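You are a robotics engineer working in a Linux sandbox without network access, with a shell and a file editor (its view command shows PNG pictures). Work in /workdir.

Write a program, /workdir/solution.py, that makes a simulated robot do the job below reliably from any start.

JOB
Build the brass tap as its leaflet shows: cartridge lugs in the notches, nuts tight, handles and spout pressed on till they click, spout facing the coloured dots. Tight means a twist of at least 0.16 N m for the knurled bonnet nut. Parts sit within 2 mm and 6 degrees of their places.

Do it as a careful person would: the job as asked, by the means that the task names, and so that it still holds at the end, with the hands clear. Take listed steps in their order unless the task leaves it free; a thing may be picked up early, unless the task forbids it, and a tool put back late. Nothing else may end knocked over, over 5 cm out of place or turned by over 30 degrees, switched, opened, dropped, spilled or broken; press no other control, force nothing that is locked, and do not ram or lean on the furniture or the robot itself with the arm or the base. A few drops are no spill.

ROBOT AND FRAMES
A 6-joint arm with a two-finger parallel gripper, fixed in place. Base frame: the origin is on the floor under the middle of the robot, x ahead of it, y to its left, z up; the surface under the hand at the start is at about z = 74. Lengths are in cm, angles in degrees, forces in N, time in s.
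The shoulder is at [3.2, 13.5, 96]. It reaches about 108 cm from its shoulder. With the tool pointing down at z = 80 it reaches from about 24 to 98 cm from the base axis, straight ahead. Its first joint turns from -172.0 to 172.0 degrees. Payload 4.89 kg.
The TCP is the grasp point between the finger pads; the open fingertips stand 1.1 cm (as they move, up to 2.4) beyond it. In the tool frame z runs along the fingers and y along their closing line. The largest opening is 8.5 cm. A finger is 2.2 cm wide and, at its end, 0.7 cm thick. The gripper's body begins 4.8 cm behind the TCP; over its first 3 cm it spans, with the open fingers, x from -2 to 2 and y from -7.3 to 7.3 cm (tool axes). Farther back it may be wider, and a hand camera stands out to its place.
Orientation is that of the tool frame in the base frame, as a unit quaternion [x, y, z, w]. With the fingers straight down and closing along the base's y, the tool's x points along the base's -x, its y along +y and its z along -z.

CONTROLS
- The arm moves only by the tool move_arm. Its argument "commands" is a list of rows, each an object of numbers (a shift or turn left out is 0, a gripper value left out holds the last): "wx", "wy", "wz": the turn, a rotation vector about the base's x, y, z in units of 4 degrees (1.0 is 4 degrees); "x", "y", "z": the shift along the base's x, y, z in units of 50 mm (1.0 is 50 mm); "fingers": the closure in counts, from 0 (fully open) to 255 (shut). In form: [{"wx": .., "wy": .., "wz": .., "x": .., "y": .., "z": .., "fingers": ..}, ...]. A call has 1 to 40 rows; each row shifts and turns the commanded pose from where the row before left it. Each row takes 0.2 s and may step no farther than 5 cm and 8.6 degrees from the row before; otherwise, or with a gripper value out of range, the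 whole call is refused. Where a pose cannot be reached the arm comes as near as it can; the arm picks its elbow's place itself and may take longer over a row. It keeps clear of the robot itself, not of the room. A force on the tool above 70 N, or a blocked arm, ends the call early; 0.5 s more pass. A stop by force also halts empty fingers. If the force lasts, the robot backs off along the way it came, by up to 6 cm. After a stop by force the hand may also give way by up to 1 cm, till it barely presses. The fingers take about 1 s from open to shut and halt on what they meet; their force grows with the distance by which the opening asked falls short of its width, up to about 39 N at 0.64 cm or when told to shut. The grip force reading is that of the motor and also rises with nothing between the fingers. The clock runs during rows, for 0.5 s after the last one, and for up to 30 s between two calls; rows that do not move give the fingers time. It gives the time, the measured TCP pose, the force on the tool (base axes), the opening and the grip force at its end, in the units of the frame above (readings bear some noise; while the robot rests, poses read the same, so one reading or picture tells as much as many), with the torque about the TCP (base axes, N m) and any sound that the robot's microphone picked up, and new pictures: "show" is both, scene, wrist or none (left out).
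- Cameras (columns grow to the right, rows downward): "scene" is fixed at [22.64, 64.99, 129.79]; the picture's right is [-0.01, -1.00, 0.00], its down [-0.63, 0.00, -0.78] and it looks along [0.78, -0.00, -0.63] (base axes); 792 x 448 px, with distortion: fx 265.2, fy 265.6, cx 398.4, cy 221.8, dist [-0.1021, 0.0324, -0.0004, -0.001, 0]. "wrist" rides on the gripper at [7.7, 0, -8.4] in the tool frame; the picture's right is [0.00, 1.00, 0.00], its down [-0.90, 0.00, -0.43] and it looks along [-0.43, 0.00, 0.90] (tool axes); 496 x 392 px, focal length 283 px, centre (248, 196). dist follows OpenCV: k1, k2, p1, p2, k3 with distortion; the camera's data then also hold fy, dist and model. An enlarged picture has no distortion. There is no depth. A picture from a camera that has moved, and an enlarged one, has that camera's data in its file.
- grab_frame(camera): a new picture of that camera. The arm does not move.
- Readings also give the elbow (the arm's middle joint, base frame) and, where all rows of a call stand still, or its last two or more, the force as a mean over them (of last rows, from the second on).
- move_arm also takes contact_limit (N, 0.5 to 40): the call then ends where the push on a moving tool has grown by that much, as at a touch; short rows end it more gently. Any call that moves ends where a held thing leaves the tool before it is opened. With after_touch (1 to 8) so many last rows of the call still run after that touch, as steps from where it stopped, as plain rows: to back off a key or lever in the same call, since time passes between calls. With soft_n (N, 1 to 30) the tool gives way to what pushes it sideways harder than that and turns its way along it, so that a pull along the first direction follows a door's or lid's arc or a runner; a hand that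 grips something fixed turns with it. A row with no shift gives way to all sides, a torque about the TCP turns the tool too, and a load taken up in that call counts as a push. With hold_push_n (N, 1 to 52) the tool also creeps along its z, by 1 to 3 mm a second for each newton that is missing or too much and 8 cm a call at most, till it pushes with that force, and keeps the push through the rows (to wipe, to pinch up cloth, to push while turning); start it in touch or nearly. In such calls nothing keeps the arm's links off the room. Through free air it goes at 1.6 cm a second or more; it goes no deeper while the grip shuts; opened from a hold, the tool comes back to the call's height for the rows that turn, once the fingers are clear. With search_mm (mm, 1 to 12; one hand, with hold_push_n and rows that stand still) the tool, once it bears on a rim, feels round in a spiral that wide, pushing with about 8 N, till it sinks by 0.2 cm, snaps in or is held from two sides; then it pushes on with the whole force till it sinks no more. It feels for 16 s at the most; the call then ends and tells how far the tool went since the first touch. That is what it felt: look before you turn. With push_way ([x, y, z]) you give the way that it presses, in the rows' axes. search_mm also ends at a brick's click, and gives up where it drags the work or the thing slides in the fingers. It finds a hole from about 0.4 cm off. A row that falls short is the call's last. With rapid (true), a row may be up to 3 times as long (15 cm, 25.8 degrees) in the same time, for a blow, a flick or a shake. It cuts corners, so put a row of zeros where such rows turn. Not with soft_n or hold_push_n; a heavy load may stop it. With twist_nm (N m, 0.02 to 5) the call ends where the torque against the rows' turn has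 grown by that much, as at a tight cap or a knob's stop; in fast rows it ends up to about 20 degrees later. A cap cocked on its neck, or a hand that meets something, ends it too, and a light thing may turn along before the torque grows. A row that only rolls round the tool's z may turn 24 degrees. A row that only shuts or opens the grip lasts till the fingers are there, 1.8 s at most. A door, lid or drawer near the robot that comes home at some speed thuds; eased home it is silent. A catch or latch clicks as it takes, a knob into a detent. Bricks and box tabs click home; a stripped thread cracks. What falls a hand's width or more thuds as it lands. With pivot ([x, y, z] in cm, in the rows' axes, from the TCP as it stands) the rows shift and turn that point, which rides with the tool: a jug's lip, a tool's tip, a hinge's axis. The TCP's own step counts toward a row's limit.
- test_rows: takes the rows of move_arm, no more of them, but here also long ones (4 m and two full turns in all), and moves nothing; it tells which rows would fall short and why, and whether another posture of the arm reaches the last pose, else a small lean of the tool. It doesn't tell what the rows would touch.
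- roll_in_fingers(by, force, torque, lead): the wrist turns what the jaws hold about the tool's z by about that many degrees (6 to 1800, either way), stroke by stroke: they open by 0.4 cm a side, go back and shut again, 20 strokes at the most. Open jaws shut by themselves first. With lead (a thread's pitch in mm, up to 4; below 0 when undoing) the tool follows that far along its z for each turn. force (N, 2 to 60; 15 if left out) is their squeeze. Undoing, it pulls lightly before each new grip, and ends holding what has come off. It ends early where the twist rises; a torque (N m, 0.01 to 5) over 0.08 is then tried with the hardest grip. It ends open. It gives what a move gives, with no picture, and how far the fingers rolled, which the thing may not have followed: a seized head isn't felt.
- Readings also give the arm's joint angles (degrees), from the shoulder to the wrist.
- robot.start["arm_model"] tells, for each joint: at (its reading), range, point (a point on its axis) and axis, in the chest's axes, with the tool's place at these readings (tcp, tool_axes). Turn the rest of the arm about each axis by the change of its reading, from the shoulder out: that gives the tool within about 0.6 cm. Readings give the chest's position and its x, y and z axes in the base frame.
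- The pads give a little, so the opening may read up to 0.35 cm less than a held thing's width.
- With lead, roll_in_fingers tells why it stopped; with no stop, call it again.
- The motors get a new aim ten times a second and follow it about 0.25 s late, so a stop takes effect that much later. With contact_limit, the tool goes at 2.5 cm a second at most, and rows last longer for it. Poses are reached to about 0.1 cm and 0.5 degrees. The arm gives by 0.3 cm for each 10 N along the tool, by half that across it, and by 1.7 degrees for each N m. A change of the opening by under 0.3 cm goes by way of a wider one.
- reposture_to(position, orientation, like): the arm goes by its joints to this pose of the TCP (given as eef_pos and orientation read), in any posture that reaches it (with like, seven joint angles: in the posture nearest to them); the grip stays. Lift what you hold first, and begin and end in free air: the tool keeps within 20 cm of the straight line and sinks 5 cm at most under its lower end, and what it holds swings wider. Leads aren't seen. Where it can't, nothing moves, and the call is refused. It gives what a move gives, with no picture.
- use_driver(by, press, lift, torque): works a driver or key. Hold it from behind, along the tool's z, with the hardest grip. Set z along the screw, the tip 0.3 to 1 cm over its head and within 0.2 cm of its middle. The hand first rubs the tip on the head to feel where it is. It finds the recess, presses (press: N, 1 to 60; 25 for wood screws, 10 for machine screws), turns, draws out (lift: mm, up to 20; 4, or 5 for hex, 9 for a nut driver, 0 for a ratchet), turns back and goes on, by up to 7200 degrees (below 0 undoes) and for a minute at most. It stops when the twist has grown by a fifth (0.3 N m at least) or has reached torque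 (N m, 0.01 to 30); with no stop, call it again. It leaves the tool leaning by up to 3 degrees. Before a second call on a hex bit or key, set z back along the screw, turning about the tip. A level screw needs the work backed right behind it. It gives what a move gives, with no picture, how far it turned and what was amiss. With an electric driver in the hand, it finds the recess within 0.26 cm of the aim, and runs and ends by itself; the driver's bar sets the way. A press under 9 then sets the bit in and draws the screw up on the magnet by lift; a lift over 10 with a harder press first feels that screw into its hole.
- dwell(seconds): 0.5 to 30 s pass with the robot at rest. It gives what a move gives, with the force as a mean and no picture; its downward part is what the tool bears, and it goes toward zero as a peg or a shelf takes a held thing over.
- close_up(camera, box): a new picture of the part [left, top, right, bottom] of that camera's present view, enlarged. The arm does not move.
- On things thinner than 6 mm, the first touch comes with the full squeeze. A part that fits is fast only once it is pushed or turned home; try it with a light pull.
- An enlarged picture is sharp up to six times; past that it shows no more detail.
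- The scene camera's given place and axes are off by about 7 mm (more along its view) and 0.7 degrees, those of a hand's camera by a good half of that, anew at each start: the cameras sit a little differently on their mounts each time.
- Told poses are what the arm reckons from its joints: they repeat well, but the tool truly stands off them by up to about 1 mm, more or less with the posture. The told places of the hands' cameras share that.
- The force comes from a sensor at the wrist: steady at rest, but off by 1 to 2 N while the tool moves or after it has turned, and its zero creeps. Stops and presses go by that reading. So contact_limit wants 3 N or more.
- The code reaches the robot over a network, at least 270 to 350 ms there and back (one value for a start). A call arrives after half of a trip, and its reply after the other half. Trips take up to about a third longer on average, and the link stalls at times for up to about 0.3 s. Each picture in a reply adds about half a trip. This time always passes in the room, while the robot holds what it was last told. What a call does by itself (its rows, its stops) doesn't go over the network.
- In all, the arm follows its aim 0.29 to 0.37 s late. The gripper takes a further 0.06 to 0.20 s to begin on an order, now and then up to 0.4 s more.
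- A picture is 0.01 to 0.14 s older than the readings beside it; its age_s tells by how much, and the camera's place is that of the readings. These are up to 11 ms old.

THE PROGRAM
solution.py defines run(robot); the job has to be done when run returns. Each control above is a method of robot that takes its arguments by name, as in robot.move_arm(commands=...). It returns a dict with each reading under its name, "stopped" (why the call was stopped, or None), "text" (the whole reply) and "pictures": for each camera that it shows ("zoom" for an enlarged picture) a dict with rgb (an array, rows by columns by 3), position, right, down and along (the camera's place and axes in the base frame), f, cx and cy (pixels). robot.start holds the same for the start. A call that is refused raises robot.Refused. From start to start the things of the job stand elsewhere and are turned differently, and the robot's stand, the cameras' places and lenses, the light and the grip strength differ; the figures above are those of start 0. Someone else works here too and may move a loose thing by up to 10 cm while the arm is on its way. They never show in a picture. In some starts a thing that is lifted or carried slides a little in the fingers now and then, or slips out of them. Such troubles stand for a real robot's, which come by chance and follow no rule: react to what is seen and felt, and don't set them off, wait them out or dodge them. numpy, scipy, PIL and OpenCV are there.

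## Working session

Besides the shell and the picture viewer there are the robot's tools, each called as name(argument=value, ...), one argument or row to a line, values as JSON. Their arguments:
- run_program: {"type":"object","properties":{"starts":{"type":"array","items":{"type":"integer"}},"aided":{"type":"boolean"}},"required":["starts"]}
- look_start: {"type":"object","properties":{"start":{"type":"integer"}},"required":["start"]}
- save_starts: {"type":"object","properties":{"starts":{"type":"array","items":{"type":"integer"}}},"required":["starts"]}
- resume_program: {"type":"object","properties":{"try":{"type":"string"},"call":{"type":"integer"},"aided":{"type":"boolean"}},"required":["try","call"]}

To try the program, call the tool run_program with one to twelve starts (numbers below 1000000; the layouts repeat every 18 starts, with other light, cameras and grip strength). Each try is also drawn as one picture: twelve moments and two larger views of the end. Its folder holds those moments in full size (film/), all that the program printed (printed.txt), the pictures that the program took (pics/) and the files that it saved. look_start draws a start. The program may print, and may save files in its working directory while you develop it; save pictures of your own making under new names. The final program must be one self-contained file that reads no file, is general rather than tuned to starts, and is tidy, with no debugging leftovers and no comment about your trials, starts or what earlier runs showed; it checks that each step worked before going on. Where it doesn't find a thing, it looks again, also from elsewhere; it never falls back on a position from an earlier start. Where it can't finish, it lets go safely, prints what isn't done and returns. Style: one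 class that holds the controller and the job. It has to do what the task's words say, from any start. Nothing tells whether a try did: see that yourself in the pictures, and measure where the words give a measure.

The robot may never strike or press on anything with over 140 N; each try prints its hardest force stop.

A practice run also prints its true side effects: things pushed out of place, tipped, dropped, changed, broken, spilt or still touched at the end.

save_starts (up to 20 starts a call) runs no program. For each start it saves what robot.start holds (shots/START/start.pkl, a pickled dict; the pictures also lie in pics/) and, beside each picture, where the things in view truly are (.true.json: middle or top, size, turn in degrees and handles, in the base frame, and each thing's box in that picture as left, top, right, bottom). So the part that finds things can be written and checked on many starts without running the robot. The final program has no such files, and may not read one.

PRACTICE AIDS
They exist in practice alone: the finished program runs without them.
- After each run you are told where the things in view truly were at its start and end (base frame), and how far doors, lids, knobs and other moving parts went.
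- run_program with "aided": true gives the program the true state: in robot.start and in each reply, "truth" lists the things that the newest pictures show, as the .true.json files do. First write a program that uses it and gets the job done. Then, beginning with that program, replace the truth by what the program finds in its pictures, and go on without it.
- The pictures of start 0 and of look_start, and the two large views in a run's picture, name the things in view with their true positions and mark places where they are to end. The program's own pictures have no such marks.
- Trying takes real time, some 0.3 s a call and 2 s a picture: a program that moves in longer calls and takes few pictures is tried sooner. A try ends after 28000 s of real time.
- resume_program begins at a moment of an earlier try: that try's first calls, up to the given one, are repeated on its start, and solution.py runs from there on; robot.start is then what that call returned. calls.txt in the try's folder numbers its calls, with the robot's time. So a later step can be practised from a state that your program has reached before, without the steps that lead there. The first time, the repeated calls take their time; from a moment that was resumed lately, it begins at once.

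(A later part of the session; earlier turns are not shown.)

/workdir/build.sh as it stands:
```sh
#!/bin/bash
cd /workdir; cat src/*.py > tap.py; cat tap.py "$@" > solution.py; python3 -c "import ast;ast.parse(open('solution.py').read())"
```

```bash
cd /workdir && cat src/60_find.py src/70_handle.py
```

```text
    # ------------------------------------------------------------------ finding the loose parts

    def find_leaflet(self, views):
        """Places the leaflet where its white paper stands out best from the table round its lower end."""
        half = LEAFLET_WIDTH / 2
        inside, outside = (apply(turn(LEAFLET_LEAN * Y), np.vstack([
            grid((0,), np.arange(-20, 21, 2), (0.1 + inset,)), grid((0,), (inset - half, half - inset), range(1, 12))]))
            for inset in (0.35, -0.45))
        frames = np.array([self.bench @ pose((x, y, 0)) @ turn(yaw * Z) for x, y, yaw in
                           product(np.arange(21.5, 29, 0.4), np.arange(-14, 14, 0.5), range(-7, 8))])
        scores = np.zeros(len(frames))
        for view in views:
            blue = cv2.GaussianBlur(view.rgb[..., 2].astype(np.float32), (0, 0), 1) + 1
            paper, beside = (self.sample(blue, self.project(
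                view, points @ frames[:, :3, :3].transpose(0, 2, 1) + frames[:, None, :3, 3])[0]) for points in (inside, outside))
            scores += np.sum(np.clip(paper - beside, -60, 60) * (np.minimum(paper, beside) > 45), 1)
        if scores.max() > 900:
            self.leaflet = frames[scores.argmax()]

    def covered(self, view, solids, margin):
        """The pixels that these solids may fill."""
        mask = np.zeros(view.rgb.shape[:2], np.uint8)
        rims = ring(np.arange(0, 360, 22.5))
        for middle, half, is_round in solids:
            points = np.vstack([rims - Z, rims + Z]) if is_round else grid(*[np.linspace(-1, 1, 9)] * 3)
            pixels, depth = self.project(view, apply(middle, points * (half + margin)))
            if np.sum(depth > 2) > 2:
                cv2.fillConvexPoly(mask, cv2.convexHull(np.round(pixels[depth > 2]).astype(np.int32)), 1)
        return mask > 0

    def strangeness(self, view, points, size):
        """How much brass and paint that no known thing explains the view shows round each point."""
        found = {name: image > 0.5 for name, image in self.materials(view).items()}
        body = placed(self.tap, BRASS_BODY + [rod(dot - 0.1 * Z, dot, DOT_RADIUS) for dot in DOTS.values()])
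        known = self.covered(view, body + self.solids_of(*self.loose, *self.fitted), 0.35)
        known |= self.covered(view, self.leaflet_solids(), 0.8)
        level = self.tap[2, 3] + 2
        scale = view.f / (view.camera[2, 3] - level + 1)
        telling = (found["brass"] | found["blue"]) & ~known
        count, blobs, _, middles = cv2.connectedComponentsWithStats(
            (telling | (found["red"] | found["glare"]) & ~known).astype(np.uint8))
        depths = np.minimum(self.project(view, self.on_level(view, middles, level))[1], 45)
        areas = [np.bincount(blobs[mask], minlength=count) * (depths / view.f) ** 2 for mask in (telling, found["red"])]
        keep = (areas[0] > 0.12) | (areas[1] > 4.5)
        keep[0] = False
        shrink = min(1.0, 3 / (size * scale))
        mask = cv2.resize(keep[blobs].astype(np.float32), None, fx=shrink, fy=shrink, interpolation=cv2.INTER_AREA)
        mask = cv2.GaussianBlur(mask, (0, 0), size * scale * shrink, borderType=cv2.BORDER_CONSTANT)
        pixels = (self.project(view, points)[0] + 0.5) * shrink - 0.5
        return np.concatenate([self.sample(mask, piece) for piece in np.array_split(pixels, len(pixels) // 30000 + 1)])

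    def survey(self, stations):
        """Looks over these places of the table and takes a close look at everything new there."""
        views = [self.snap() for x, y in stations
                 if self.go_and_see(apply(self.bench, (x, y, BOARD_TOP)), (33, 36, 40), slant=14, rows=(130,))]
        if self.leaflet is None:
            self.find_leaflet(views)
        ground = apply(self.bench, grid(np.arange(-30, 44, 0.4), np.arange(-58, 58, 0.4), (2.4,)))
        for size, least in ((4.0, 0.16), (1.2, 0.09)):
            untried = np.ones(len(ground))
            for _ in range(14 * bool(views)):
                if size > 2 and any(part.kind == "spout" for part in self.loose + self.fitted):
                    break
                strange = np.max([self.strangeness(view, ground, size) for view in views], 0) * untried
                if strange.max() < least:
                    break
                spot = ground[strange.argmax()]
                untried *= np.linalg.norm(ground - spot, axis=1) > 2 * size
                self.inspect(spot, size)

    def inspect(self, spot, size):
        """Looks at the thing near a spot from two or three sides and adds it to the loose parts."""
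        big, views = size > 2, []
        for slant in (15, 35, 40):
            if not self.go_and_see(spot, (30, 34, 38) if big else (19, 22, 26, 30), avoid=views, slant=slant):
                continue
            views.append(self.zoom(spot, 4.5 * size))
            if len(views) < 3:
                around = spot * (1, 1, 0) + grid(*[np.arange(-3, 3.1, 0.25) * size] * 2, self.tap[2, 3] + np.arange(1, 12, 0.5))
                strange = np.min([self.strangeness(view, around, size) for view in views], 0)
                if strange.max() < 0.06:
                    return
                spot = around[np.argmax(strange / (1 + (np.linalg.norm(around - spot, axis=1) / (5 * size)) ** 2))]
            if len(views) > 1:
                part = self.identify(spot, views, big)
                if part and (len(views) == 3 or self.doubt < 2 and (big or angle(part.pose[:3, 2], Z) < 4)):
                    self.add_loose(part)
                    return

    def identify(self, spot, views, big):
        """The part that explains the pictures of a spot best, or None if none does."""
        sorts = [(["spout"] if big else ["nut", "collar"], None)]
        near = spot + grid(*[np.arange(-2.4, 2.5, 0.4)] * 2, (0,))
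        for colour in () if big else SIDE:
            if any(self.sample(self.materials(view)[colour], self.project(view, near)[0]).sum() > 1.5 for view in views):
                sorts.append((PAINTED, colour))
        found = [(*self.recognise(kinds, colour, spot, views, 5.0 if big else 2.2), colour) for kinds, colour in sorts]
        kind, frame, verdict, colour = max(found, key=lambda entry: entry[2][0])
        return self.new_part(kind, colour, frame) if self.convincing(verdict) else None

    @staticmethod
    def convincing(verdict, on_tap=False):
        """Whether a verdict shows the part; against the tap's own brass fewer of its edges stand out."""
        return verdict[1] > (0.52 if on_tap else 0.62) and verdict[2] > 0.1

    def new_part(self, kind, colour, frame):
        """A part's record, its pose made exact where it stands flat on the table or the board."""
        middle = self.shapes[kind].middle
        for level in self.tap[2, 3] + np.array([0, BOARD_TOP]):
            if angle(frame[:3, 2], Z) < 4 and abs(frame[2, 3] - level) < 0.2:
                frame = turn_about(apply(frame, middle), swing(frame[:3, 2], Z)) @ frame
                frame[2, 3] = (frame[2, 3] + level) / 2
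        return Record(kind=kind, colour=colour, pose=frame, side=None)

    def add_loose(self, part):
        self.unseen.pop(part.kind, None)
        self.loose = [other for other in self.loose
                      if np.linalg.norm(self.middle_of(other) - self.middle_of(part)) > 1.5] + [part]

    def forget(self, part):
        self.last_spot = apply(inverse(self.bench), self.middle_of(part))[:2]
        self.loose = [other for other in self.loose if other is not part]
        self.fitted = [other for other in self.fitted if other is not part]

    def matching(self, kind, side):
        return [part for part in self.loose if part.kind == kind and part.colour in (side, None)]

    def missing(self):
        """The steps left for which no loose part is known."""
        steps = self.steps_left()
        return [(kind, side) for kind, side in steps
                if len(self.matching(kind, side)) < (1 if kind in PAINTED else sum(kind == other for other, _ in steps))]

    def look_for_parts(self, *rounds):
        """Looks in more and more places until all the parts that are still needed are known."""
        for kind, side in self.missing():
            if kind in self.unseen and (kind, side) in self.missing():
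                self.look_on_tap(kind, side)
        for stations in rounds + (STATIONS, OUTER_STATIONS, STATIONS):
            if self.missing():
                self.survey(stations)
        for kind, side in self.missing()[:1]:
            self.look_on_tap(kind, side)

    def two_views(self, spot, radius):
        views = []
        self.set_fingers(FULL_OPENING)
        for _ in range(2):
            if self.go_and_see(spot, (28, 32, 36) if radius > 6 else (17, 20, 24), avoid=views, slant=45):
                views.append(self.zoom(spot, radius))
        return views

    def look_on_tap(self, kind, side):
        """Looks for a part on the tap's three posts, where a survey can't tell it from the body."""
        colour, big = side if kind in PAINTED else None, kind == "spout"
        meets, rests, _ = LEVELS[kind]
        if big:
            ways_up = [turn(heading * Z) for heading in range(0, 360, 30)]
        else:
            ways_up = [np.eye(4), turn_about(self.shapes[kind].middle, 180 * X)]
        for y in sorted((0, *SIDE.values()), key=lambda y: abs(y - SIDE.get(side, 0)))[:1 if big else 3]:
            spot = apply(self.tap, (-4, 0, 24) if big else (0, y, POST_TOP + 0.5))
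            views = self.two_views(spot, 18 if big else 6)
            if not views:
                continue
            guesses = [self.tap @ pose((0, y, level)) @ way for level, way in product((meets, rests), ways_up)]
            _, frame, verdict = self.recognise([kind], colour, spot, views, 3.5, guesses)
            part = self.new_part(kind, colour, frame)
            if verdict[0] > 15 and self.convincing(verdict, on_tap=True):
                self.add_loose(part)
                return

    # ------------------------------------------------------------------ picking up and putting down

    def holds_for(self, kind):
        """Ways to hold a part, from its top, its side or its foot, each with a cost for the handling that it takes."""
        if kind == "spout":
            ways = [(GRIPS[kind], False, -lean, abs(lean - 45) + 60 * (lean > 60)) for lean in (45, 35, 55, 90, 120)]
        else:
            ways = [(GRIPS[kind], False, 0, 0)]
            for side in (1, -1):
                ways += [(GRIPS[kind], False, side * lean, cost) for lean, cost in LEANING_GRIP_COSTS.items()]
                ways += [(GRIPS_FROM_FOOT[kind], True, side * lean, 130 + lean) for lean in (40, 50)]
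        holds = []
        for ((width, low, high), from_foot, lean, cost), aside in product(ways, (0, -0.15, 0.15, -0.4, 0.4, -0.7, 0.7)):
            tip = self.fingertip(width)
            tool = ((pose(high * Z) @ turn(180 * Y) if from_foot else pose(low * Z))
                    @ pose((aside, 0, PAD_HALF * abs(np.sin(np.radians(lean))))) @ turn((180 + lean) * Y) @ pose(-tip * Z))
            axis = apply(inverse(tool), np.arange(low, high, 0.05)[:, None] * Z)
            pinched = axis[(np.abs(axis[:, 0]) < PAD_HALF) & (axis[:, 2] < tip - 0.01)]
            if len(pinched) > 9 and (lean or not aside):
                firmness = min(0.05 * len(pinched), 1.2) + 2 * min(tip - pinched[:, 2].mean(), 0.6)
                holds.append(Record(tool=tool, width=width, pinch=apply(tool, pinched.mean(0)), cost=cost - 20 * firmness))
        shape = self.shapes[kind]
        for side, aside in product((90, -90), (0, -0.5, 0.5)) if kind != "spout" else ():
            tool = pose(shape.middle) @ turn(90 * Z) @ turn(side * X) @ pose((aside, 0, 0.6 - self.fingertip(shape.height)))
            holds.append(Record(tool=tool, width=shape.height, pinch=shape.middle, cost=END_TO_END_COST + 10 * abs(aside)))
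        return holds

    def grips_for(self, part):
        """All grips on a part where it lies: its holds, turned round its axis."""
        spins = {"spout": [90, 270, 70, 110, 250, 290], "cartridge": [0, 180, 12, -12, 168, 192]}.get(part.kind, [])
        if part.kind != "spout":
            spins += list(np.degrees(np.arctan2(part.pose[2, 1], part.pose[2, 0])) + np.arange(0, 360, 15))
        grips = []
        for hold, spin in product(self.holds_for(part.kind), spins):
            askew, cost = abs((spin + 90) % 180 - 90), hold.cost
            if part.kind == "spout":
                cost += 90 - askew
            elif part.kind == "cartridge" and hold.tool[2, 2] < -0.99:
                cost += askew / 2 if askew < 25 else 70
            grips.append(Record(kind=part.kind, in_hand=inverse(turn(spin * Z) @ hold.tool), width=hold.width,
                                pinch=hold.pinch, cost=cost))
        return grips

    def plan_grips(self, part):
        """The grips that the hand can get to, best first, with their opening and the way back to hover."""
        grips = self.grips_for(part)
        tools = part.pose @ np.linalg.inv([grip.in_hand for grip in grips])
        tilts = angle(tools[:, :3, 2], -Z)
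        costs = [grip.cost for grip in grips] + 2 * np.maximum(tilts - 42, 0) + np.abs(self.roll_of(tools)) / 14
        costs += self.dice.uniform(0, 10 * max(self.doubt - 1, 0), len(grips))
        usable = self.arm_joints(tools)[4] & (tilts < 63)
        solids = self.obstacles(without=part)
        for width in dict.fromkeys(grip.width for grip in grips):
            order = [i for i in np.argsort(costs) if usable[i] and grips[i].width == width]
            for first in range(0, len(order), 100):
                batch, plans = order[first:first + 100], []
                for (spare, surcharge), upward in product(((2.0, 0), (0.8, 8)), (False, True)):
                    gaps, backs = self.room_to_grip(tools[batch], solids, width, width + spare, upward)
                    plans += [(costs[i] + surcharge + upward - 25 * min(gap, 0.8), grips[i], width + spare, back)
                              for i, gap, back in zip(batch, gaps, backs) if gap > 0]
                for _, grip, opening, back in sorted(plans, key=lambda plan: plan[0]):
                    if self.can_go_on(grip, part):
                        yield grip, opening, back

    def room_to_grip(self, tools, solids, width, opening, upward):
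        """The gap that the open hand keeps on its way in to each grip (negative if blocked), and that way."""
        closing = tools[:, :3, 1]
        backs = unit(Z - closing * closing[:, 2:]) if upward else -tools[:, :3, 2]
        balls = self.hand_balls(opening)
        lowest = np.min(tools[:, 2, :3] @ balls[:, :3].T + tools[:, 2, 3:] - balls[:, 3], 1)
        backs = backs * np.maximum(6.0, (self.tap[2, 3] + CLUTTER_TOP + 0.6 - lowest) / backs[:, 2])[:, None]
        gaps = self.clearance(tools, solids, width) - 0.03
        for share, needed in ((0, 0.03), (0.1, 0.1), (0.25, 0.2), (0.5, 0.3), (0.75, 0.3), (1, 0.5)):
            alive = np.flatnonzero(gaps > 0)
            backed = tools[alive]
            backed[:, :3, 3] += backs[alive] * share
            gap = self.clearance(backed, solids, opening)
            gaps[alive] = np.where(gap < needed, -1, gap if share <= 0.1 else np.minimum(gaps[alive], gap))
        return gaps, backs

    def can_go_on(self, grip, part):
        """Whether a part in this grip can be mounted, or else put down for a better one."""
        return self.fit_to_mount(grip) or self.way_to_stand(grip, part) is not None

    def fit_to_mount(self, part):
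        """Whether the part sits in the hand so that it can go on the tap without a new grip."""
        if part.kind == "spout":
            return bool(self.ways_to_seat(part, "middle"))
        upright = angle(part.in_hand[:3, 2], -Z) < (4 if part.kind == "nut" else 9)
        return upright and (part.kind != "cartridge" or abs(part.in_hand[0, 0]) > 0.8)

    def pick_up(self, part):
        """Grips a loose part, after a last look from just above it, and lifts it."""
        shape = self.shapes[part.kind]
        for (grip, opening, back), _ in zip(self.plan_grips(part), range(12)):
            if self.travel(pose(back) @ part.pose @ inverse(grip.in_hand)):
                break
        else:
            self.forget(part)
            raise RuntimeError(f"there is no clear way to the {part.kind}")
        self.set_fingers(max(opening, 6.5))
        view = self.zoom(apply(part.pose, 6 * Z if part.kind == "spout" else shape.middle), 9 if part.kind == "spout" else 4.5)
        screens = self.screens_near(part.pose[:3, 3])
        prior = (part.pose, shape.middle, np.eye(4), (0.3, 0.3, 0.02, 0.3, 0.3, 2))
        seen = self.refine(part.kind, part.pose, [view], (0.25, 0.15, 0.1, 0.07, 0.05), screens, prior, lugs=True)
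        verdict = self.judge(part.kind, part.colour, seen, [view], screens)
        if not (self.convincing(verdict) or verdict[2] > 0.8) or np.abs(seen - part.pose).max() > 0.5:
            self.forget(part)
            raise RuntimeError(f"the {part.kind} is no longer where it was seen")
        part.pose = seen
        self.set_fingers(opening)
        tool = part.pose @ inverse(grip.in_hand)
        self.move(pose(4.5 * unit(back)) @ tool, step=2)
        if not self.approach(tool, 0.45):
            self.forget(part)
            raise RuntimeError(f"the fingers met something on the way to the {part.kind}")
        self.set_fingers(0)
        if abs(self.width - grip.width + 0.08) > 0.35:
            self.forget(part)
            self.set_fingers(opening)
            raise RuntimeError(f"the fingers did not close on the {part.kind} as planned")
        on_post = self.gap_to_posts(part.pose[:3, 3]) < 0
        if on_post and not self.pull_off(part):
            self.set_fingers(opening)
            raise RuntimeError(f"the {part.kind} doesn't come off its post")
        self.forget(part)
        part.in_hand, part.width, part.pinch, part.side, self.held = grip.in_hand, grip.width, grip.pinch, None, part
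        self.withdraw(6.0 if on_post else 3.0)
        self.look_in_hand(part)

    def pull_off(self, part):
        """Pulls the gripped part too lightly to lift the tap, undoing it if it is a nut; returns whether it came."""
        for _ in range(4):
            if self.move(pose(1.2 * Z) @ self.tool, step=0.1, contact_limit=8 if part.kind == "nut" else 14):
                return True
            if part.kind != "nut":
                break
            self.take_reading(self.robot.roll_in_fingers(by=-720, force=20, torque=2 * NUT_TORQUE, lead=-NUT_PITCH_MM))
            self.set_fingers(0)
        return False

    def look_in_hand(self, part):
        """Measures how the held part sits between the fingers."""
        shape = self.shapes[part.kind]
        if self.width < part.width - 0.6:
            self.take_reading(self.robot.dwell(seconds=1.5))
            if self.width < 0.3:
                self.lose_hold()
        sight = 2.5 * Z if part.kind == "spout" else shape.middle
        view = self.zoom(apply(self.tool @ part.in_hand, sight), 4.5 if part.kind == "spout" else 3.3)
        expected, pinch = view.tool @ part.in_hand, part.pinch
        found = []
        for shifts, pitches, spreads in (([(0, 0, 0)], [0], (0.3, 0.1, 0.06, 1, 2, 6)),
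                                         (grid((-0.5, 0, 0.5), (0,), (-0.5, 0, 0.5, 1)), (-12, 0, 12), (1, 0.1, 1, 1.5, 10, 6))):
            for shift, pitch in product(shifts, pitches):
                frame = pose(view.tool[:3, :3] @ shift) @ turn_about(apply(expected, pinch), pitch * view.tool[:3, 1]) @ expected
                frame = self.refine(part.kind, frame, [view], (0.35, 0.25, 0.15, 0.1, 0.07, 0.05), (), (expected, pinch, view.tool, spreads))
                found.append((self.judge(part.kind, part.colour, frame, [view]), frame, spreads))
            verdict, frame, spreads = max(found, key=lambda entry: entry[0][0])
            if verdict[1] > 0.75 and verdict[2] > 0.2:
                break
        if part.kind == "cartridge":
            frame = self.align_lugs(part.colour, frame, [view], span=30)
            frame = self.refine(part.kind, frame, [view], (0.05, 0.05, 0.04), (), (frame, pinch, view.tool, spreads), lugs=True)
        if part.kind == "spout":
            frame = self.align_outlet(frame, self.snap())
        if self.convincing(verdict):
            part.in_hand = inverse(view.tool) @ frame
        return self.convincing(verdict)

    def way_to_stand(self, load, part=None):
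        """A tool pose that puts the load on a free bit of the board, upright or else on its side, or None."""
        axis = load.in_hand[:3, 2]
        up = axis if angle(axis, -Z) < 62 else unit(axis[2] * axis - Z)
        if load.kind == "spout":
            up = -np.sign(load.in_hand[2, 1]) * load.in_hand[:3, 1]
        level = turn(swing(up, Z))
        points = apply(level @ load.in_hand, self.shapes[load.kind].hull)
        foot = np.r_[(points.min(0) + points.max(0))[:2] / 2, points[:, 2].min()]
        skin = apply(load.in_hand, self.shapes[load.kind].sparse_skin)
        solids = self.obstacles(without=part)
        spots = apply(self.bench, grid(range(-5, 18, 2), range(-33, 34, 2), (BOARD_TOP,)))
        room = distance_to(solids[2:], spots + Z)
        reach = np.linalg.norm((spots - SHOULDER)[:, :2], axis=1)
        costs = np.maximum(reach - 72, 0) + np.linalg.norm(spots - self.tool[:3, 3], axis=1) / 12 - 3 * np.minimum(room, 7)
        for spot in spots[np.argsort(costs)[:12]]:
            tools = np.array([pose(spot) @ turn(spin * Z) @ pose(-foot) @ level for spin in range(0, 360, 20)])
            gaps = np.min([self.clearance(pose(rise * Z) @ tools, solids, load.width + 1.5, False)
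                           for rise in (0.5, 4, 8)], 0)
            skins = skin @ tools[:, :3, :3].transpose(0, 2, 1) + tools[:, None, :3, 3]
            gaps = np.minimum(gaps, distance_to(solids[2:], skins).min(1))
            if gaps.max() > 0.55:
                outward = np.abs(tools[:, :3, :3] @ axis @ unit((spot - SHOULDER) * (1, 1, 0)))
                merits = 5 * np.minimum(gaps, 0.8) - np.abs(self.roll_of(tools)) / 90 - 3 * outward
                return tools[np.argmax(np.where(gaps > 0.55, merits, -99))]
        return None

    def put_down(self, part):
        """Stands the held part on the board and lets go of it."""
        tool = self.way_to_stand(part)
        if tool is None or not self.travel(pose(CLUTTER_TOP * Z) @ tool):
            raise RuntimeError(f"there is no place to put the {part.kind} down")
        if self.approach(pose(1.5 * Z) @ tool, 0.5):
            self.move(pose(-1.0 * Z) @ tool, step=0.1, contact_limit=3.5)
        self.let_go(part)
        self.forget(part)
        self.set_fingers(FULL_OPENING)
        self.inspect(self.middle_of(part), 4.0 if part.kind == "spout" else 1.2)

    def let_go(self, part):
        self.release(part, 1.6)
        self.withdraw(6.0)

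    def release(self, part, spare):
        part.pose, self.held = self.tool @ part.in_hand, None
        self.add_loose(part)
        self.set_fingers(part.width + spare)
```

```bash
cd /workdir && cat src/80_job.py src/90_run.py dev/debug.py dev/drops.py tmp/sum.py tmp/ds.py tmp/t2.py tmp/st.py tmp/t9.py tmp/sv.py tmp/ed.py
```

```text
    # ------------------------------------------------------------------ the assembly

    def seat_of(self, kind, side):
        return self.tap @ pose((0, SIDE.get(side, 0), LEVELS[kind][2])) @ turn((kind == "cartridge") * 90 * Z)

    def foot_level(self, part):
        return (self.tool @ part.in_hand)[2, 3] - self.tap[2, 3]

    def ways_to_seat(self, part, side):
        """The part's final poses for which the hand has room, best first."""
        spins = {"cartridge": (0, 180), "spout": (0,)}.get(part.kind, range(0, 360, 15))
        seats = np.array([self.seat_of(part.kind, side) @ turn(spin * Z) for spin in spins])
        tools = seats @ inverse(part.in_hand)
        solids = [solid for solid in self.obstacles() if distance_to([solid], seats[0, :3, 3]) > 2.6]
        gaps = np.min([self.clearance(pose(rise * Z) @ tools, solids, part.width + 1.6, False) for rise in (0, 3, 6)], 0)
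        costs = np.abs(self.roll_of(tools)) / 60 - np.minimum(gaps, 2)
        return [seats[i] for i in np.argsort(costs) if gaps[i] > 0.3]

    def lower_onto_tap(self, part, side):
        """Takes the held part over its place and lowers it until it rests there."""
        meets, rests, home = LEVELS[part.kind]

        def tool_for(level):
            return pose((level - home) * Z) @ seat @ inverse(part.in_hand)

        for seat in self.ways_to_seat(part, side)[:4]:
            if self.travel(tool_for(meets + 2.5)):
                break
        else:
            raise RuntimeError(f"there is no clear way to the place of the {part.kind}")
        if not self.look_in_hand(part) or not self.fit_to_mount(part):
            raise RuntimeError(f"the {part.kind} has shifted in the fingers")
        self.clicked = False
        self.move(tool_for(meets + 0.6), step=0.7)
        if self.move(tool_for(home - 0.5), step=0.14, contact_limit=5) and not self.clicked:
            raise RuntimeError(f"the {part.kind} meets nothing where its place should be")
        for _ in range(3):
            if self.foot_level(part) < rests + 0.22 or self.clicked:
                return
            self.take_reading(self.robot.move_arm(commands=[{}] * 10, hold_push_n=11, search_mm=4, push_way=[0, 0, -1]))
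        if self.foot_level(part) > rests + 0.22 and not self.clicked:
            raise RuntimeError(f"the {part.kind} does not go down to its place")

    def drop_lugs(self, part):
        """Turns the cartridge to and fro under a light push until its lugs have sunk into the notches or are held by them."""
        for sweep in (10, -30, 40, 0):
            if self.foot_level(part) < LEVELS["cartridge"][2] + 0.14:
                return
            if not self.send([(0 * Z, np.sign(sweep) * Z)] * abs(sweep), hold_push_n=5, twist_nm=0.1):
                return
        raise RuntimeError("the cartridge's lugs don't find the notches")

    def click_home(self, part):
        """Presses a handle or the spout on, harder each time, until it clicks."""
        for force in (6, 10, 16):
            if not self.clicked:
                self.move(pose(-0.8 * Z) @ self.tool, step=0.06, contact_limit=force)
        if not self.clicked:
            raise RuntimeError(f"the {part.kind} doesn't click")

    def screw_down(self, part):
        """Grips the nut anew, square to its thread, and turns it; returns whether it came tight."""
        self.release(part, 1.0)
        square = turn_about(self.tool[:3, 3], swing(self.tool[:3, 2], -Z)) @ self.tool
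        square[:2, 3] = self.seat_of("nut", part.side)[:2, 3]
        self.move(pose(0.6 * Z) @ square)
        self.move(square)
        for _ in range(4):
            self.take_reading(self.robot.roll_in_fingers(by=1440, force=20, torque=NUT_TORQUE, lead=NUT_PITCH_MM))
            if self.reply["stopped"]:
                break
        tight = "torque asked for" in (self.reply["stopped"] or "")
        part.pose = self.seat_of("nut", part.side)
        self.withdraw(6.0)
        return tight

    def mount(self, part, side):
        """Puts the held part in its place and lets go; returns whether it was made fast as it should be."""
        self.lower_onto_tap(part, side)
        part.side = side
        if part.kind == "nut":
            return self.screw_down(part)
        if part.kind == "cartridge":
            self.drop_lugs(part)
        if part.kind in CLICKING:
            self.click_home(part)
        self.let_go(part)
        return self.clicked or part.kind not in CLICKING

    def check_seat(self, part):
        """Measures a part on the tap from two sides; it counts as fitted only if it sits in its place."""
        seat, shape = self.seat_of(part.kind, part.side), self.shapes[part.kind]
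        big = part.kind == "spout"
        views = self.two_views(apply(seat, shape.height * 0.65 * Z - big * BEND_RADIUS * X), 13 if big else 3.8)
        self.forget(part)
        screens = self.screens_near(seat[:3, 3])
        windows = (0.5, 0.35, 0.25) * big + (0.15, 0.1, 0.07, 0.05)
        frames = [self.refine(part.kind, pose(rise * Z) @ part.pose, views, windows, screens) for rise in (0, 0.3, 0.6)]
        verdict, part.pose = max(((self.judge(part.kind, part.colour, frame, views, screens), frame) for frame in frames),
                                 key=lambda entry: entry[0][0])
        if views and not self.convincing(verdict, on_tap=True):
            self.lose_track(part)
            raise RuntimeError(f"the {part.kind} is not to be seen in its place")
        error = inverse(seat) @ part.pose
        turned = np.linalg.norm(turn_of(error)) if big else angle(error[:3, 2], Z)
        if error[2, 3] > 0.18 or np.linalg.norm(error[:2, 3]) > (0.4 if big else 0.25) or turned > 5:
            self.add_loose(part)
            raise RuntimeError(f"the {part.kind} doesn't sit in its place")
        self.fitted.append(part)

    def take_part(self, kind, side):
        """Finds a part and gets it into the hand in a grip that suits its place, putting it down to change grips."""
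        for _ in range(4):
            self.look_for_parts([self.last_spot])
            if not self.matching(kind, side):
                raise LookupError(f"the {kind} is nowhere to be seen")
            part = min(self.matching(kind, side), key=lambda part: (not part.side, angle(part.pose[:3, 2], Z)))
            self.pick_up(part)
            if self.fit_to_mount(part):
                return part
            self.put_down(part)
        raise RuntimeError(f"no grip on the {kind} suits its place")

    def fit_part(self, kind, side):
        """One try at a step of the leaflet."""
        part = self.take_part(kind, side)
        if not self.mount(part, side):
            raise RuntimeError(f"the {kind} isn't fast")
        self.check_seat(part)

    def steps_left(self):
        done = [(part.kind, part.side) for part in self.fitted]
        return [(kind, side) for kind, side in STEPS if (kind, side) not in done]

    def recover(self):
        """After a setback: gets the hand out of the way, empty and open, and makes sure where the tap is."""
        part = self.held
        self.withdraw(6.0 if part else 3.0)
        if part:
            part.side = None
            self.look_in_hand(part)
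            self.put_down(part)
        self.locate_tap()

    def assemble(self):
        """Works through the leaflet, trying a step again after a setback, and checks the handles once more at the end."""
        setbacks, troubled = dict.fromkeys(STEPS, 0), False
        while self.steps_left() and setbacks[self.steps_left()[0]] < TRIES_PER_STEP and self.knocks < 2:
            step = self.steps_left()[0]
            self.doubt = setbacks[step]
            try:
                if not self.surveyed:
                    self.start_up()
                elif troubled:
                    self.recover()
                troubled = False
                self.fit_part(*step)
                if not self.steps_left():
                    for part in [part for part in self.fitted if part.kind == "handle"]:
                        self.check_seat(part)
            except (RuntimeError, self.robot.Refused) as trouble:
                print(f"Setback: {trouble}.")
                setbacks[step] += 1
                troubled = True

    def leave(self):
        """Sets down whatever is still in the hand and takes the hand well clear of the tap."""
        part = self.held
        try:
            self.withdraw()
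            if part:
                self.put_down(part)
        finally:
            if self.held:
                self.move(pose((self.tap[2, 3] - self.tool[2, 3]) * Z) @ self.tool, step=0.3, contact_limit=5)
                self.let_go(part)
        self.set_fingers(FULL_OPENING)
        any(self.travel(self.tool_at(apply(self.bench, spot), -Z, 0)) for spot in RESTING_SPOTS)

    def start_up(self):
        self.locate_tap()
        self.bench = self.tap
        self.survey(STATIONS)
        self.surveyed = True

    def build(self):
        for stage in (self.assemble, self.leave):
            try:
                stage()
            except (RuntimeError, LookupError, self.robot.Refused) as trouble:
                print(f"Stopped: {trouble}.")
            if self.tap is None:
                break
        left = [f"{side} {kind}" for kind, side in self.steps_left()]
        print("Not done: " + ", ".join(left) if left else "The tap is built.")


def run(robot):
    TapBuilder(robot).build()


import pickle, time, traceback
LOG = open('log.txt', 'w')
def log(*a): print(*a, file=LOG, flush=True)
def r2(a, n=2): return np.round(np.asarray(a, float), n).tolist()
_print = print
def print(*a, **k):
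    _print(*a, **k)
    if 'file' not in k: _print('PRINT', *a, file=LOG, flush=True)
LIMIT = 800
class Spy:
    def __init__(s, robot): s.r = robot; s.start = robot.start; s.Refused = robot.Refused; s.truth = robot.start.get('truth'); s.n = 0; s.keys = set(robot.start)
    def __getattr__(s, n):
        def f(**k):
            assert s.n < LIMIT, 'too many calls'
            r = getattr(s.r, n)(**k); s.n += 1
            if r.get('truth') and r['pictures']: s.truth = r['truth']
            if 'time_s' not in r: log('  %d %s' % (s.n, n), k.get('box', '')); return r
            extra = [l[:70] for l in r['text'].splitlines() if l.startswith(('heard', 'stopped', 'the tool went', 'fingers rolled', 'note', 'row'))]
            log('  %d %s t%.0f' % (s.n, n, r['time_s']), {a: b for a, b in k.items() if a != 'commands'}, len(k.get('commands', [])), r2(r['eef_pos']), 'F', r2(r['ft_force'], 1), 'T', r2(r['torque']), 'w', r['width'], extra or '')
            return r
        return f
class Dev(TapBuilder):
    saved = []
    def draw(s, name, kind, F, views, screens=()):
        ims = []
        for v in views:
            im = v.rgb.copy(); e = s.edges_of(s.shapes[kind], F, v, list(screens), True)
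            if len(e):
                px, n, L, sc = s.across_edges(v, e)
                for p, nn, l, q in zip(px, n, L, sc):
                    t = nn[::-1] * (1, -1) * l * q * .25
                    cv2.line(im, tuple(np.round((p - t) * 16).astype(int)), tuple(np.round((p + t) * 16).astype(int)), (0, 255, 0), 1, cv2.LINE_AA, 4)
            ims.append(im)
        if ims: cv2.imwrite('v%03d_%s_%s.jpg' % (s.robot.n, name, kind), np.hstack(ims)[..., ::-1])
    def strip(s, v): return dict(jpg=cv2.imencode('.png', v.rgb)[1], told=v.told, camera=v.camera, f=v.f, centre=v.centre, tool=v.tool, width=v.width)
    def zoom(s, *a): s.last = super().zoom(*a); return s.last
    def snap(s): s.full = super().snap(); return s.full
    def true_of(s, kind, F):
        c = apply(F, s.shapes[kind].middle); ts = [t for t in s.robot.truth or [] if kind in t['name'] and (kind != 'spout' or 'collar' not in t['name'])]
        return min(ts, key=lambda t: np.linalg.norm(c - t['centre'])) if ts else None
    def look_in_hand(s, part):
        before = part.in_hand.copy(); ok = super().look_in_hand(part); v = s.last; F = v.tool @ part.in_hand; t = s.true_of(part.kind, F)
        s.saved.append(dict(what='hand', kind=part.kind, colour=part.colour, before=before, after=part.in_hand.copy(), view=s.strip(v), truth=t, tap=s.tap, n=s.robot.n))
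        s.draw('hand', part.kind, F, [v] + [s.full] * (part.kind == 'spout'))
        if part.kind == 'spout': s.saved[-1]['full'] = s.strip(s.full)
        log('HAND', part.kind, ok, r2(s.judge(part.kind, part.colour, F, [v])), 'shift', r2((part.in_hand - before)[:3, 3]), 'turn', r2(turn_of(part.in_hand @ inverse(before)), 1), 'vs truth', t and (r2(apply(F, s.shapes[part.kind].middle) - t['centre']), t['tilt'], t['yaw'], r2(np.degrees(np.arctan2(F[1, 0], F[0, 0])), 1)))
        return ok
    def two_views(s, *a): s.views = super().two_views(*a); return s.views
    def check_seat(s, part):
        log('CHECK_SEAT', part.kind); before = part.pose.copy()
        try: super().check_seat(part)
        finally:
            keep = s.fitted; s.fitted = [p for p in keep if p is not part]; seat = s.seat_of(part.kind, part.side); screens = s.screens_near(seat[:3, 3]); s.fitted = keep
            views = s.views; error = inverse(seat) @ part.pose; t = s.true_of(part.kind, part.pose)
            s.draw('seat', part.kind, part.pose, views, screens)
            s.saved.append(dict(what='seat', kind=part.kind, colour=part.colour, side=part.side, before=before, pose=part.pose.copy(), views=[s.strip(v) for v in views], screens=screens, truth=t, tap=s.tap, n=s.robot.n))
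            log('SEAT', part.kind, r2(error[:3, 3]), 'tilt', r2(angle(error[:3, 2], Z), 1), 'yaw', r2(np.degrees(np.arctan2(error[1, 0], error[0, 0])), 1), len(views), r2(s.judge(part.kind, part.colour, part.pose, views, screens)), t and (t['yaw'], t['tilt'], t['foot_top_z'][0]))
    def add_loose(s, p): log('ADD', p.kind, p.colour, r2(apply(inverse(s.tap), p.pose[:3, 3]), 1), r2(angle(p.pose[:3, 2], Z), 0)); super().add_loose(p)
    states = {}
    def take_part(s, kind, side):
        s.states[s.robot.n] = pickle.dumps({k: getattr(s, k) for k in 'reading_bias camera_fix tap bench leaflet loose fitted unseen'.split()}); log('STATE', s.robot.n)
        return super().take_part(kind, side)
    def identify(s, spot, views, big):
        p = super().identify(spot, views, big)
        log('IDENT', r2(apply(inverse(s.tap), spot), 1), len(views), p and (p.kind, p.colour, r2(angle(p.pose[:3, 2], Z), 1)))
        if p is None: s.saved.append(dict(what='unknown', spot=spot, views=[s.strip(v) for v in views], tap=s.tap, n=s.robot.n))
        return p
def traced(name):
    inner = getattr(Dev, name)
    def f(s, *a, **k):
        log(name.upper(), *[getattr(x, 'kind', x) if not isinstance(x, np.ndarray) else r2(x, 1) for x in a])
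        r = inner(s, *a, **k)
        if name in ('lower_onto_tap', 'drop_lugs'): log('LEVEL', r2(s.foot_level(a[0])), 'off', r2(apply(inverse(s.tap), (s.tool @ a[0].in_hand)[:3, 3])[:2]))
        return r
    setattr(Dev, name, f)
for name in 'survey inspect pick_up put_down lower_onto_tap drop_lugs screw_down let_go fit_part recover look_on_tap calibrate leave'.split(): traced(name)
def run(robot):
    b = globals().get("Test", Dev)(Spy(robot)); t0 = time.process_time()
    try: b.build()
    except Exception: traceback.print_exc(limit=-3)
    pickle.dump(b.saved, open('saved.pkl', 'wb')); pickle.dump(b.states, open('states.pkl', 'wb')); log('cpu', time.process_time() - t0)

LIMIT = 1700
class Test(Dev):
    """Practice only: opens the hand once per step, somewhere on the carry, to exercise the search for a fallen part."""
    once = set()
    def fit_part(s, *step): s.step = step; super().fit_part(*step)
    def lower_onto_tap(s, part, side):
        if s.step not in s.once and s.step[1] != "red":
            s.once.add(s.step)
            rng = np.random.default_rng(int(s.first_view.rgb.sum()) + len(s.once))
            share = rng.choice([0, 0.3, 0.6, 0.85, 1.0])
            seat = s.ways_to_seat(part, side)[0]; meets, _, home = LEVELS[part.kind]
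            way = s.route(pose((meets + 2.5 - home) * Z) @ seat @ inverse(part.in_hand))
            poses = sum([s.line(a, b, 2.0) for a, b in zip([s.tool] + way, way)], [])
            n = int(round(share * len(poses)))
            if n: s.follow(poses[:n])
            log('PRINT drop', share, r2(apply(inverse(s.tap), (s.tool @ part.in_hand)[:3, 3]), 0))
            s.lose_hold()
        super().lower_onto_tap(part, side)
import sys,glob,re,ast
for d in sorted(sum([glob.glob('/workdir/runs/%s*'%a) for a in sys.argv[1:]],[])):
    out=[];ctx='';worst=[0,0,1];fm=0
    for l in open(d+'/log.txt'):
        if l.startswith('FIT_PART'): ctx=l.split()[1][:4]+l.split()[2][0]; out.append('|'+ctx)
        elif l.startswith('PRINT'): out.append('<'+l[6:].strip().replace('Setback: ','')+'>')
        elif l.startswith(('PUT_DOWN','LOOK_ON','SURVEY')): out.append(l[:3].lower())
        elif l.startswith('HAND') and l.split()[2]=='False': out.append('HAND?')
        elif l.startswith('IDENT') and l.strip().endswith('3 None'): out.append('id?')
        elif l.startswith('SEAT'):
            m=re.match(r'SEAT \w+ (\[.*?\]) tilt (\S+) yaw (\S+) (\d) (\[.*?\])',l); e=ast.literal_eval(m[1]); v=ast.literal_eval(m[5])
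            worst=[max(worst[0],(e[0]**2+e[1]**2+max(e[2],0)**2)**.5),max(worst[1],float(m[2])),min(worst[2],v[1])]
            if 'spout' in l: out.append('yaw'+m[3])
        elif l.startswith('  '):
            h=re.search(r'heard: ([^\'"]*)',l)
            if h and h[1]!='snap': out.append(h[1].upper()+'@'+l.split()[0])
            if 'search_mm' in l: out.append('s')
            elif 'hold_push' in l: out.append('tw')
            f=re.search(r'F (\[.*?\])',l)
            if f:
                F=sum(x*x for x in ast.literal_eval(f[1]))**.5
                if F>18 and 'hold_push' not in l: out.append('F%d@%s'%(F,l.split()[0]))
            n=l.split()[0]
    print(d.split('/')[-1],n,'calls; seat worst %.2f cm %.1f deg edge %.2f:'%tuple(worst),' '.join(out))
import pickle,glob,sys,cv2,numpy as np,os
sys.path.insert(0,'/workdir')
from tap import *
import tap as T
RUNS={int(p.split('start')[1].split('/')[0]):p for p in glob.glob('/workdir/runs/01[789]_*/data.pkl')}
class Fake:
    def __init__(s,st): s.start=st
ST=pickle.load(open('/workdir/shots/0/start.pkl','rb'))
def view(v):
    d=dict(v); d['rgb']=cv2.imdecode(d.pop('jpg'),1); d['cache']={}; return Record(**d)
_b=None
def load(s):
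    global _b
    D=pickle.load(open(RUNS[s],'rb'))
    b=TapBuilder(Fake(ST)); b.tap=D['tap']; b.camera_fix=D['fix']
    D['survey']=[view(v) for v in D['survey']]; b.first_view=D['survey'][0]
    for p in D['parts']:
        p['views']=[view(v) for v in p['views']]
        n=p['truth']['name']; p['kind']=[k for k in ('cartridge','nut','handle','collar','spout') if k in n][0]
        p['colour']='red' if n.startswith('red') else 'blue' if n.startswith('blue') else None
    pts=apply(b.tap,grid(range(-8,21,2),range(-36,37,2),(1.2,)))
    S=np.vstack([b.sample(v.rgb,b.project(v,pts)[0]) for v in D['survey']]).astype(np.float32); S=S[S.min(1)>15]
    L=np.log(S+3); b.white=np.median(L-L.mean(1,keepdims=True),0); D['grey']=np.median(S,0)
    return b,D
def mont(ims,cols,name='/workdir/tmp/a.png',scale=1):
    ims=[cv2.resize(np.ascontiguousarray(i),None,fx=scale,fy=scale,interpolation=cv2.INTER_AREA) for i in ims]
    while len(ims)%cols: ims.append(ims[0]*0)
    cv2.imwrite(name,np.vstack([np.hstack(ims[i:i+cols]) for i in range(0,len(ims),cols)])[...,::-1])
from ds import *
import time
def draw(b,kind,F,v):
    im=v.rgb.copy(); e=b.edges_of(b.shapes[kind],F,v,b.screens_near(F[:3,3]),True); px,n,L,sc=b.across_edges(v,e)
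    for p,nn,l,s in zip(px,n,L,sc):
        t=nn[::-1]*(1,-1)*l*s*.3; cv2.line(im,tuple(np.round((p-t)*16).astype(int)),tuple(np.round((p+t)*16).astype(int)),(0,255,0),1,cv2.LINE_AA,4)
    return im
if __name__=='__main__':
  ims=[]; out={}
  for s in map(int,sys.argv[1:]):
    b,D=load(s)
    for i,p in enumerate(D['parts']):
        t=time.time(); kinds=['spout'] if p['kind']=='spout' else ['cartridge','handle'] if p['colour'] else ['nut','collar']
        k,F,v=b.recognise(kinds,p['colour'],p['guess'],p['views'][:2],5 if p['kind']=='spout' else 2)
        c=apply(F,b.shapes[k].middle); tr=p['truth']; out[s,i]=(k,F,v)
        print(s,i,k,'OK' if k==p['kind'] else 'WRONG',(c-tr['centre']).round(2),'tilt %.1f/%s'%(angle(F[:3,2],Z),tr['tilt']),'yaw %.1f'%((np.degrees(np.arctan2(F[1,0],F[0,0]))-tr['yaw']+90)%180-90) if k=='cartridge' else '',np.round(v,2),'%.1fs'%(time.time()-t))
        ims+=[draw(b,k,F,w) for w in p['views']]
  mont(ims[:24],6,scale=.65); pickle.dump(out,open('fits_%s.pkl'%sys.argv[1],'wb'))
from ds import *
fits={}; [fits.update(pickle.load(open(f,'rb'))) for f in ('fits_18.pkl','fits_27.pkl')]
S={}
for s in sorted(RUNS):
    D=pickle.load(open(RUNS[s],'rb'))
    for i,p in enumerate(D['parts']):
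        k,F,v=fits[s,i]; tr=p['truth']
        if p['after']['centre']!=tr['centre']: continue
        e=abs(angle(F[:3,2],Z)-tr['tilt'])
        if e>3 or k not in tr['name']: print(s,i,k,tr['tilt'],round(e,1),np.round(v,2))
        S.setdefault(k,[]).append([e,v[1],v[2],(F[2,3]-D['tap'][2,3]-(1.17 if tr['foot_top_z'][0]>75 else 0)) if tr['tilt']==0 else np.nan])
for k,a in S.items(): a=np.array(a); print(k,'tilt mean/max',a[:,0].mean().round(1),a[:,0].max().round(1),'edge min',a[:,1].min().round(2),'col min',a[:,2].min().round(2),'dz',np.nanmean(a[:,3]).round(2),np.nanstd(a[:,3]).round(2))
from ds import *
import sys
import time
fits={}; [fits.update(pickle.load(open(f,'rb'))) for f in ('fits_18.pkl','fits_27.pkl')]
for s in [int(a) for a in sys.argv[1:]] or sorted(RUNS):
    b,D=load(s); b.find_leaflet(D['survey']); msg=str(s); t=time.time()
    b.loose=[b.new_part(fits[s,i][0],p['colour'],fits[s,i][1]) for i,p in enumerate(D['parts']) if fits[s,i][2][0]>10]
    for kind,side in STEPS:
        ps=b.matching(kind,side)
        if not ps: continue
        p=min(ps,key=lambda part: angle(part.pose[:3, 2], Z)); g=next(b.plan_grips(p),None); b.forget(p)
        if g is None: msg+=' | %s NONE'%kind; continue
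        ld=g[0]; tool=p.pose@inverse(ld.in_hand)
        gap=b.clearance(tool@pose(-.7*Z),b.obstacles(),g[1])[0]
        if not b.fit_to_mount(ld) or angle(tool[:3,2],-Z)>5 and kind!='spout' or gap<.7 or not b.ways_to_seat(ld,side):
            msg+=' | %s %s lean%.0f tilt%.0f roll%.0f open%.1f gap%.2f %s'%(kind,'' if b.fit_to_mount(ld) else 'STAGE',angle(ld.in_hand[:3,2],-Z),angle(tool[:3,2],-Z),b.roll_of(tool),g[1]-ld.width,gap,'' if b.ways_to_seat(ld,side) else 'noseat')
        b.fitted.append(Record(kind=kind,pose=b.seat_of(kind,side)))
    print(msg,'%.0fs'%(time.time()-t))
import sys,pickle,glob,cv2,numpy as np
sys.path.insert(0,'/workdir')
from tap import *
def builder():
    b=TapBuilder.__new__(TapBuilder); b.shapes={k:make_shape(k) for k in OUTLINES}; b.loose=[]; b.fitted=[]; b.held=None; b.leaflet=None; b.unseen={}; b.doubt=0; b.dice=np.random.default_rng(0); return b
def view(d): return Record(rgb=cv2.imdecode(d['jpg'],1),cache={},**{k:v for k,v in d.items() if k!='jpg'})
def saved(pat,what,kind=None):
    for f in sorted(glob.glob(pat+'/saved.pkl')):
        for e in pickle.load(open(f,'rb')):
            if e['what']==what and kind in (None,e.get('kind')): yield f.split('/')[-2],e
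def draw(b,kind,F,v,screens=()):
    im=v.rgb.copy(); e=b.edges_of(b.shapes[kind],F,v,list(screens),True)
    if len(e):
        px,n,L,sc=b.across_edges(v,e)
        for p,nn,l,q in zip(px,n,L,sc):
            t=nn[::-1]*(1,-1)*l*q*.25
            cv2.line(im,tuple(np.round((p-t)*16).astype(int)),tuple(np.round((p+t)*16).astype(int)),(0,255,0),1,cv2.LINE_AA,4)
    return im[...,::-1]
def yaw(F): return np.degrees(np.arctan2(F[1,0],F[0,0]))
import json,re,os
def run_views(run):
    """call number -> view (uncalibrated: set v.camera=v.told@fix)"""
    d='/workdir/runs/'+run; out={}; w=8.5; calls={'close_up':[],'grab_frame':[]}
    for l in open(d+'/log.txt'):
        m=re.match(r'  (\d+) (\w+)',l)
        if m:
            x=re.search(r' w ([\d.]+)',l)
            if x: w=float(x[1])
            if m[2] in calls: calls[m[2]].append((int(m[1]),w))
    for name,pat in (('close_up','*_zoom.png'),('grab_frame','*_wrist.png')):
        fs=sorted(glob.glob(d+'/pics/'+pat),key=lambda f:int(os.path.basename(f).split('_')[0]))[-len(calls[name]):]
        for (n,w),f in zip(calls[name],fs): out[n]=(f,w)
    return out
def load_view(entry,fix):
    f,w=entry; j=json.load(open(f[:-3]+'json'))
    told=pose(j['position'],Rotation.from_matrix(np.stack([j['right'],j['down'],j['along']],1)).as_matrix())
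    return Record(rgb=cv2.imread(f)[...,::-1].copy(),told=told,camera=told@fix,f=j['f'],tool=told@inverse(MOUNT),centre=np.array([j['cx'],j['cy']])-.5,width=w,cache={})
def state(run,n):
    b=builder(); st=pickle.load(open('/workdir/runs/%s/states.pkl'%run,'rb')); k=max(x for x in st if x<=n); b.__dict__.update(pickle.loads(st[k])); b.__dict__.setdefault('bench',b.tap); return b
def full_state(run,n):
    b=state(run,n); j=json.load(open(sorted(glob.glob('/workdir/runs/%s/pics/*_wrist.json'%run))[0]))
    b.first_view=Record(f=j['f'],centre=np.array([j['cx'],j['cy']])-.5,rgb=np.zeros((392,496,3))); b.width=8.5; b.tool=b.tool_at(apply(b.tap,(0,0,30)),-Z,0); return b
def inspections(run,pat):
    """(line, calls) of each IDENT line matching pat"""
    last=[]
    for l in open('/workdir/runs/%s/log.txt'%run):
        if l.startswith('INSPECT'): last=[]
        m=re.match(r'  (\d+) close_up',l)
        if m: last.append(int(m[1]))
        if l.startswith('IDENT') and re.search(pat,l): yield l.strip(),list(last)
def ident(run,line,calls):
    b=full_state(run,calls[0]); V=run_views(run); vs=[load_view(V[n],b.camera_fix) for n in calls]; spot=apply(b.tap,eval(line[6:line.index(']')+1]))
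    return b,vs,spot
def sub(p,*pairs):
    p='/workdir/'+p; s=open(p).read()
    for a,b in pairs:
        assert s.count(a)==1,(p,s.count(a),a); s=s.replace(a,b)
    open(p,'w').write(s)
def between(p,a,b,new):
    p='/workdir/'+p; s=open(p).read(); i=s.index(a); j=s.index(b,i) if b else len(s); open(p,'w').write(s[:i]+new+s[j:])
```

```bash
cd /workdir && ./build.sh && cd tmp && sed -i "s/b.tap=D\['tap'\]; b.camera_fix/b.tap=b.bench=D['tap']; b.camera_fix/" ds.py && export OMP_NUM_THREADS=1 OPENBLAS_NUM_THREADS=1 && cp fits_18.pkl old_18.pkl && cp fits_27.pkl old_27.pkl && python3 st.py && (time (python3 t2.py 18 19 20 21 22 23 24 25 26 > o1.txt & python3 t2.py 27 28 29 30 31 32 33 34 35 > o2.txt; wait)) && grep -h WRONG o1.txt o2.txt; python3 st.py; head -20 o1.txt
```

```text
30 5 handle 23 8.1 [54.11  0.79  0.86]
spout tilt mean/max 0.2 0.5 edge min 0.84 col min 0.44 dz nan nan
collar tilt mean/max 0.2 0.7 edge min 0.75 col min 0.46 dz -0.03 0.06
nut tilt mean/max 0.6 1.9 edge min 0.85 col min 0.56 dz -0.03 0.05
handle tilt mean/max 0.7 8.1 edge min 0.78 col min 0.64 dz -0.06 0.05
cartridge tilt mean/max 0.2 0.7 edge min 0.83 col min 0.4 dz -0.05 0.04
20 3 cartridge WRONG [0.37 0.79 0.84] tilt 165.0/0 yaw 54.3 [-9.07  0.27 -0.15] 1.3s
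28 0 nut WRONG [ 0.31 -0.83  2.31] tilt 47.8/0  [-18.27   0.29  -0.42] 1.2s
18 0 spout 90 4.6 [81.54  0.53  0.34]
23 0 spout 90 3.1 [81.21  0.54  0.32]
25 0 spout 90 3.0 [80.44  0.54  0.32]
34 0 spout 90 3.8 [66.12  0.54  0.25]
35 0 spout 90 4.6 [102.2    0.53   0.46]
spout tilt mean/max 1.4 4.6 edge min 0.53 col min 0.24 dz nan nan
collar tilt mean/max 0.2 0.5 edge min 0.84 col min 0.48 dz -0.04 0.06
nut tilt mean/max 0.6 1.9 edge min 0.85 col min 0.67 dz -0.03 0.05
handle tilt mean/max 0.5 1.5 edge min 0.78 col min 0.64 dz -0.06 0.05
cartridge tilt mean/max 0.2 0.7 edge min 0.83 col min 0.41 dz -0.05 0.04
18 0 spout OK [ 2.64 -3.28  0.42] tilt 85.4/90  [81.54  0.53  0.34] 2.3s
18 1 collar OK [ 0.07  0.1  -0.01] tilt 21.1/21  [57.65  0.97  0.79] 1.3s
18 2 nut OK [ 0.05  0.09 -0.02] tilt 0.2/0  [58.05  0.91  0.79] 1.2s
18 3 handle OK [ 0.03  0.1  -0.01] tilt 0.2/0  [60.47  0.89  0.78] 1.4s
18 4 handle OK [ 0.08  0.07 -0.02] tilt 0.3/0  [58.64  0.88  0.74] 1.5s
18 5 cartridge OK [ 0.06  0.08 -0.08] tilt 0.0/0 yaw 0.0 [40.42  0.91  0.8 ] 1.5s
18 6 nut OK [ 0.02  0.08 -0.08] tilt 0.2/0  [61.81  0.94  0.83] 1.3s
18 7 cartridge OK [-0.    0.12 -0.06] tilt 0.2/0 yaw -0.0 [34.65  0.91  0.56] 1.4s
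19 0 spout OK [-0.38 -4.88  0.03] tilt 89.6/90  [112.85   0.55   0.48] 1.9s
19 1 collar OK [-0.01 -0.02  0.03] tilt 0.4/0  [47.05  0.95  0.48] 1.3s
19 2 handle OK [-0.04 -0.    0.01] tilt 1.1/0  [55.13  0.88  0.65] 1.5s
19 3 cartridge OK [-0.03  0.   -0.08] tilt 0.7/0 yaw 1.4 [32.95  0.89  0.44] 1.6s
19 4 nut OK [-0.05 -0.03 -0.08] tilt 0.4/0  [58.26  0.92  0.77] 1.3s
19 5 nut OK [-0.02  0.03 -0.04] tilt 0.2/0  [55.72  0.87  0.82] 1.3s
19 6 handle OK [-0.02 -0.05 -0.02] tilt 0.3/0  [62.54  0.9   0.81] 1.5s
19 7 cartridge OK [-0.02  0.01 -0.06] tilt 0.4/0 yaw -0.6 [36.8   0.89  0.72] 1.6s
20 0 collar OK [-0.13  0.08 -0.08] tilt 16.1/16  [55.89  0.84  0.9 ] 1.2s
20 1 spout OK [-0.39 -5.66 -0.1 ] tilt 89.6/90  [220.48   0.84   0.77] 1.9s
20 2 nut OK [-0.07  0.08 -0.08] tilt 1.2/0  [58.85  0.93  0.74] 1.3s
20 3 cartridge WRONG [0.37 0.79 0.84] tilt 165.0/0 yaw 54.3 [-9.07  0.27 -0.15] 1.3s/workdir/tmp/st.py:12: RuntimeWarning: Mean of empty slice
  for k,a in S.items(): a=np.array(a); print(k,'tilt mean/max',a[:,0].mean().round(1),a[:,0].max().round(1),'edge min',a[:,1].min().round(2),'col min',a[:,2].min().round(2),'dz',np.nanmean(a[:,3]).round(2),np.nanstd(a[:,3]).round(2))
numpy/lib/_nanfunctions_impl.py:2015: RuntimeWarning: Degrees of freedom <= 0 for slice.
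  var = nanvar(a, axis=axis, dtype=dtype, out=out, ddof=ddof,

real	1m51.408s
user	3m40.385s
sys	0m0.557s
/workdir/tmp/st.py:12: RuntimeWarning: Mean of empty slice
  for k,a in S.items(): a=np.array(a); print(k,'tilt mean/max',a[:,0].mean().round(1),a[:,0].max().round(1),'edge min',a[:,1].min().round(2),'col min',a[:,2].min().round(2),'dz',np.nanmean(a[:,3]).round(2),np.nanstd(a[:,3]).round(2))
numpy/lib/_nanfunctions_impl.py:2015: RuntimeWarning: Degrees of freedom <= 0 for slice.
  var = nanvar(a, axis=axis, dtype=dtype, out=out, ddof=ddof,
```

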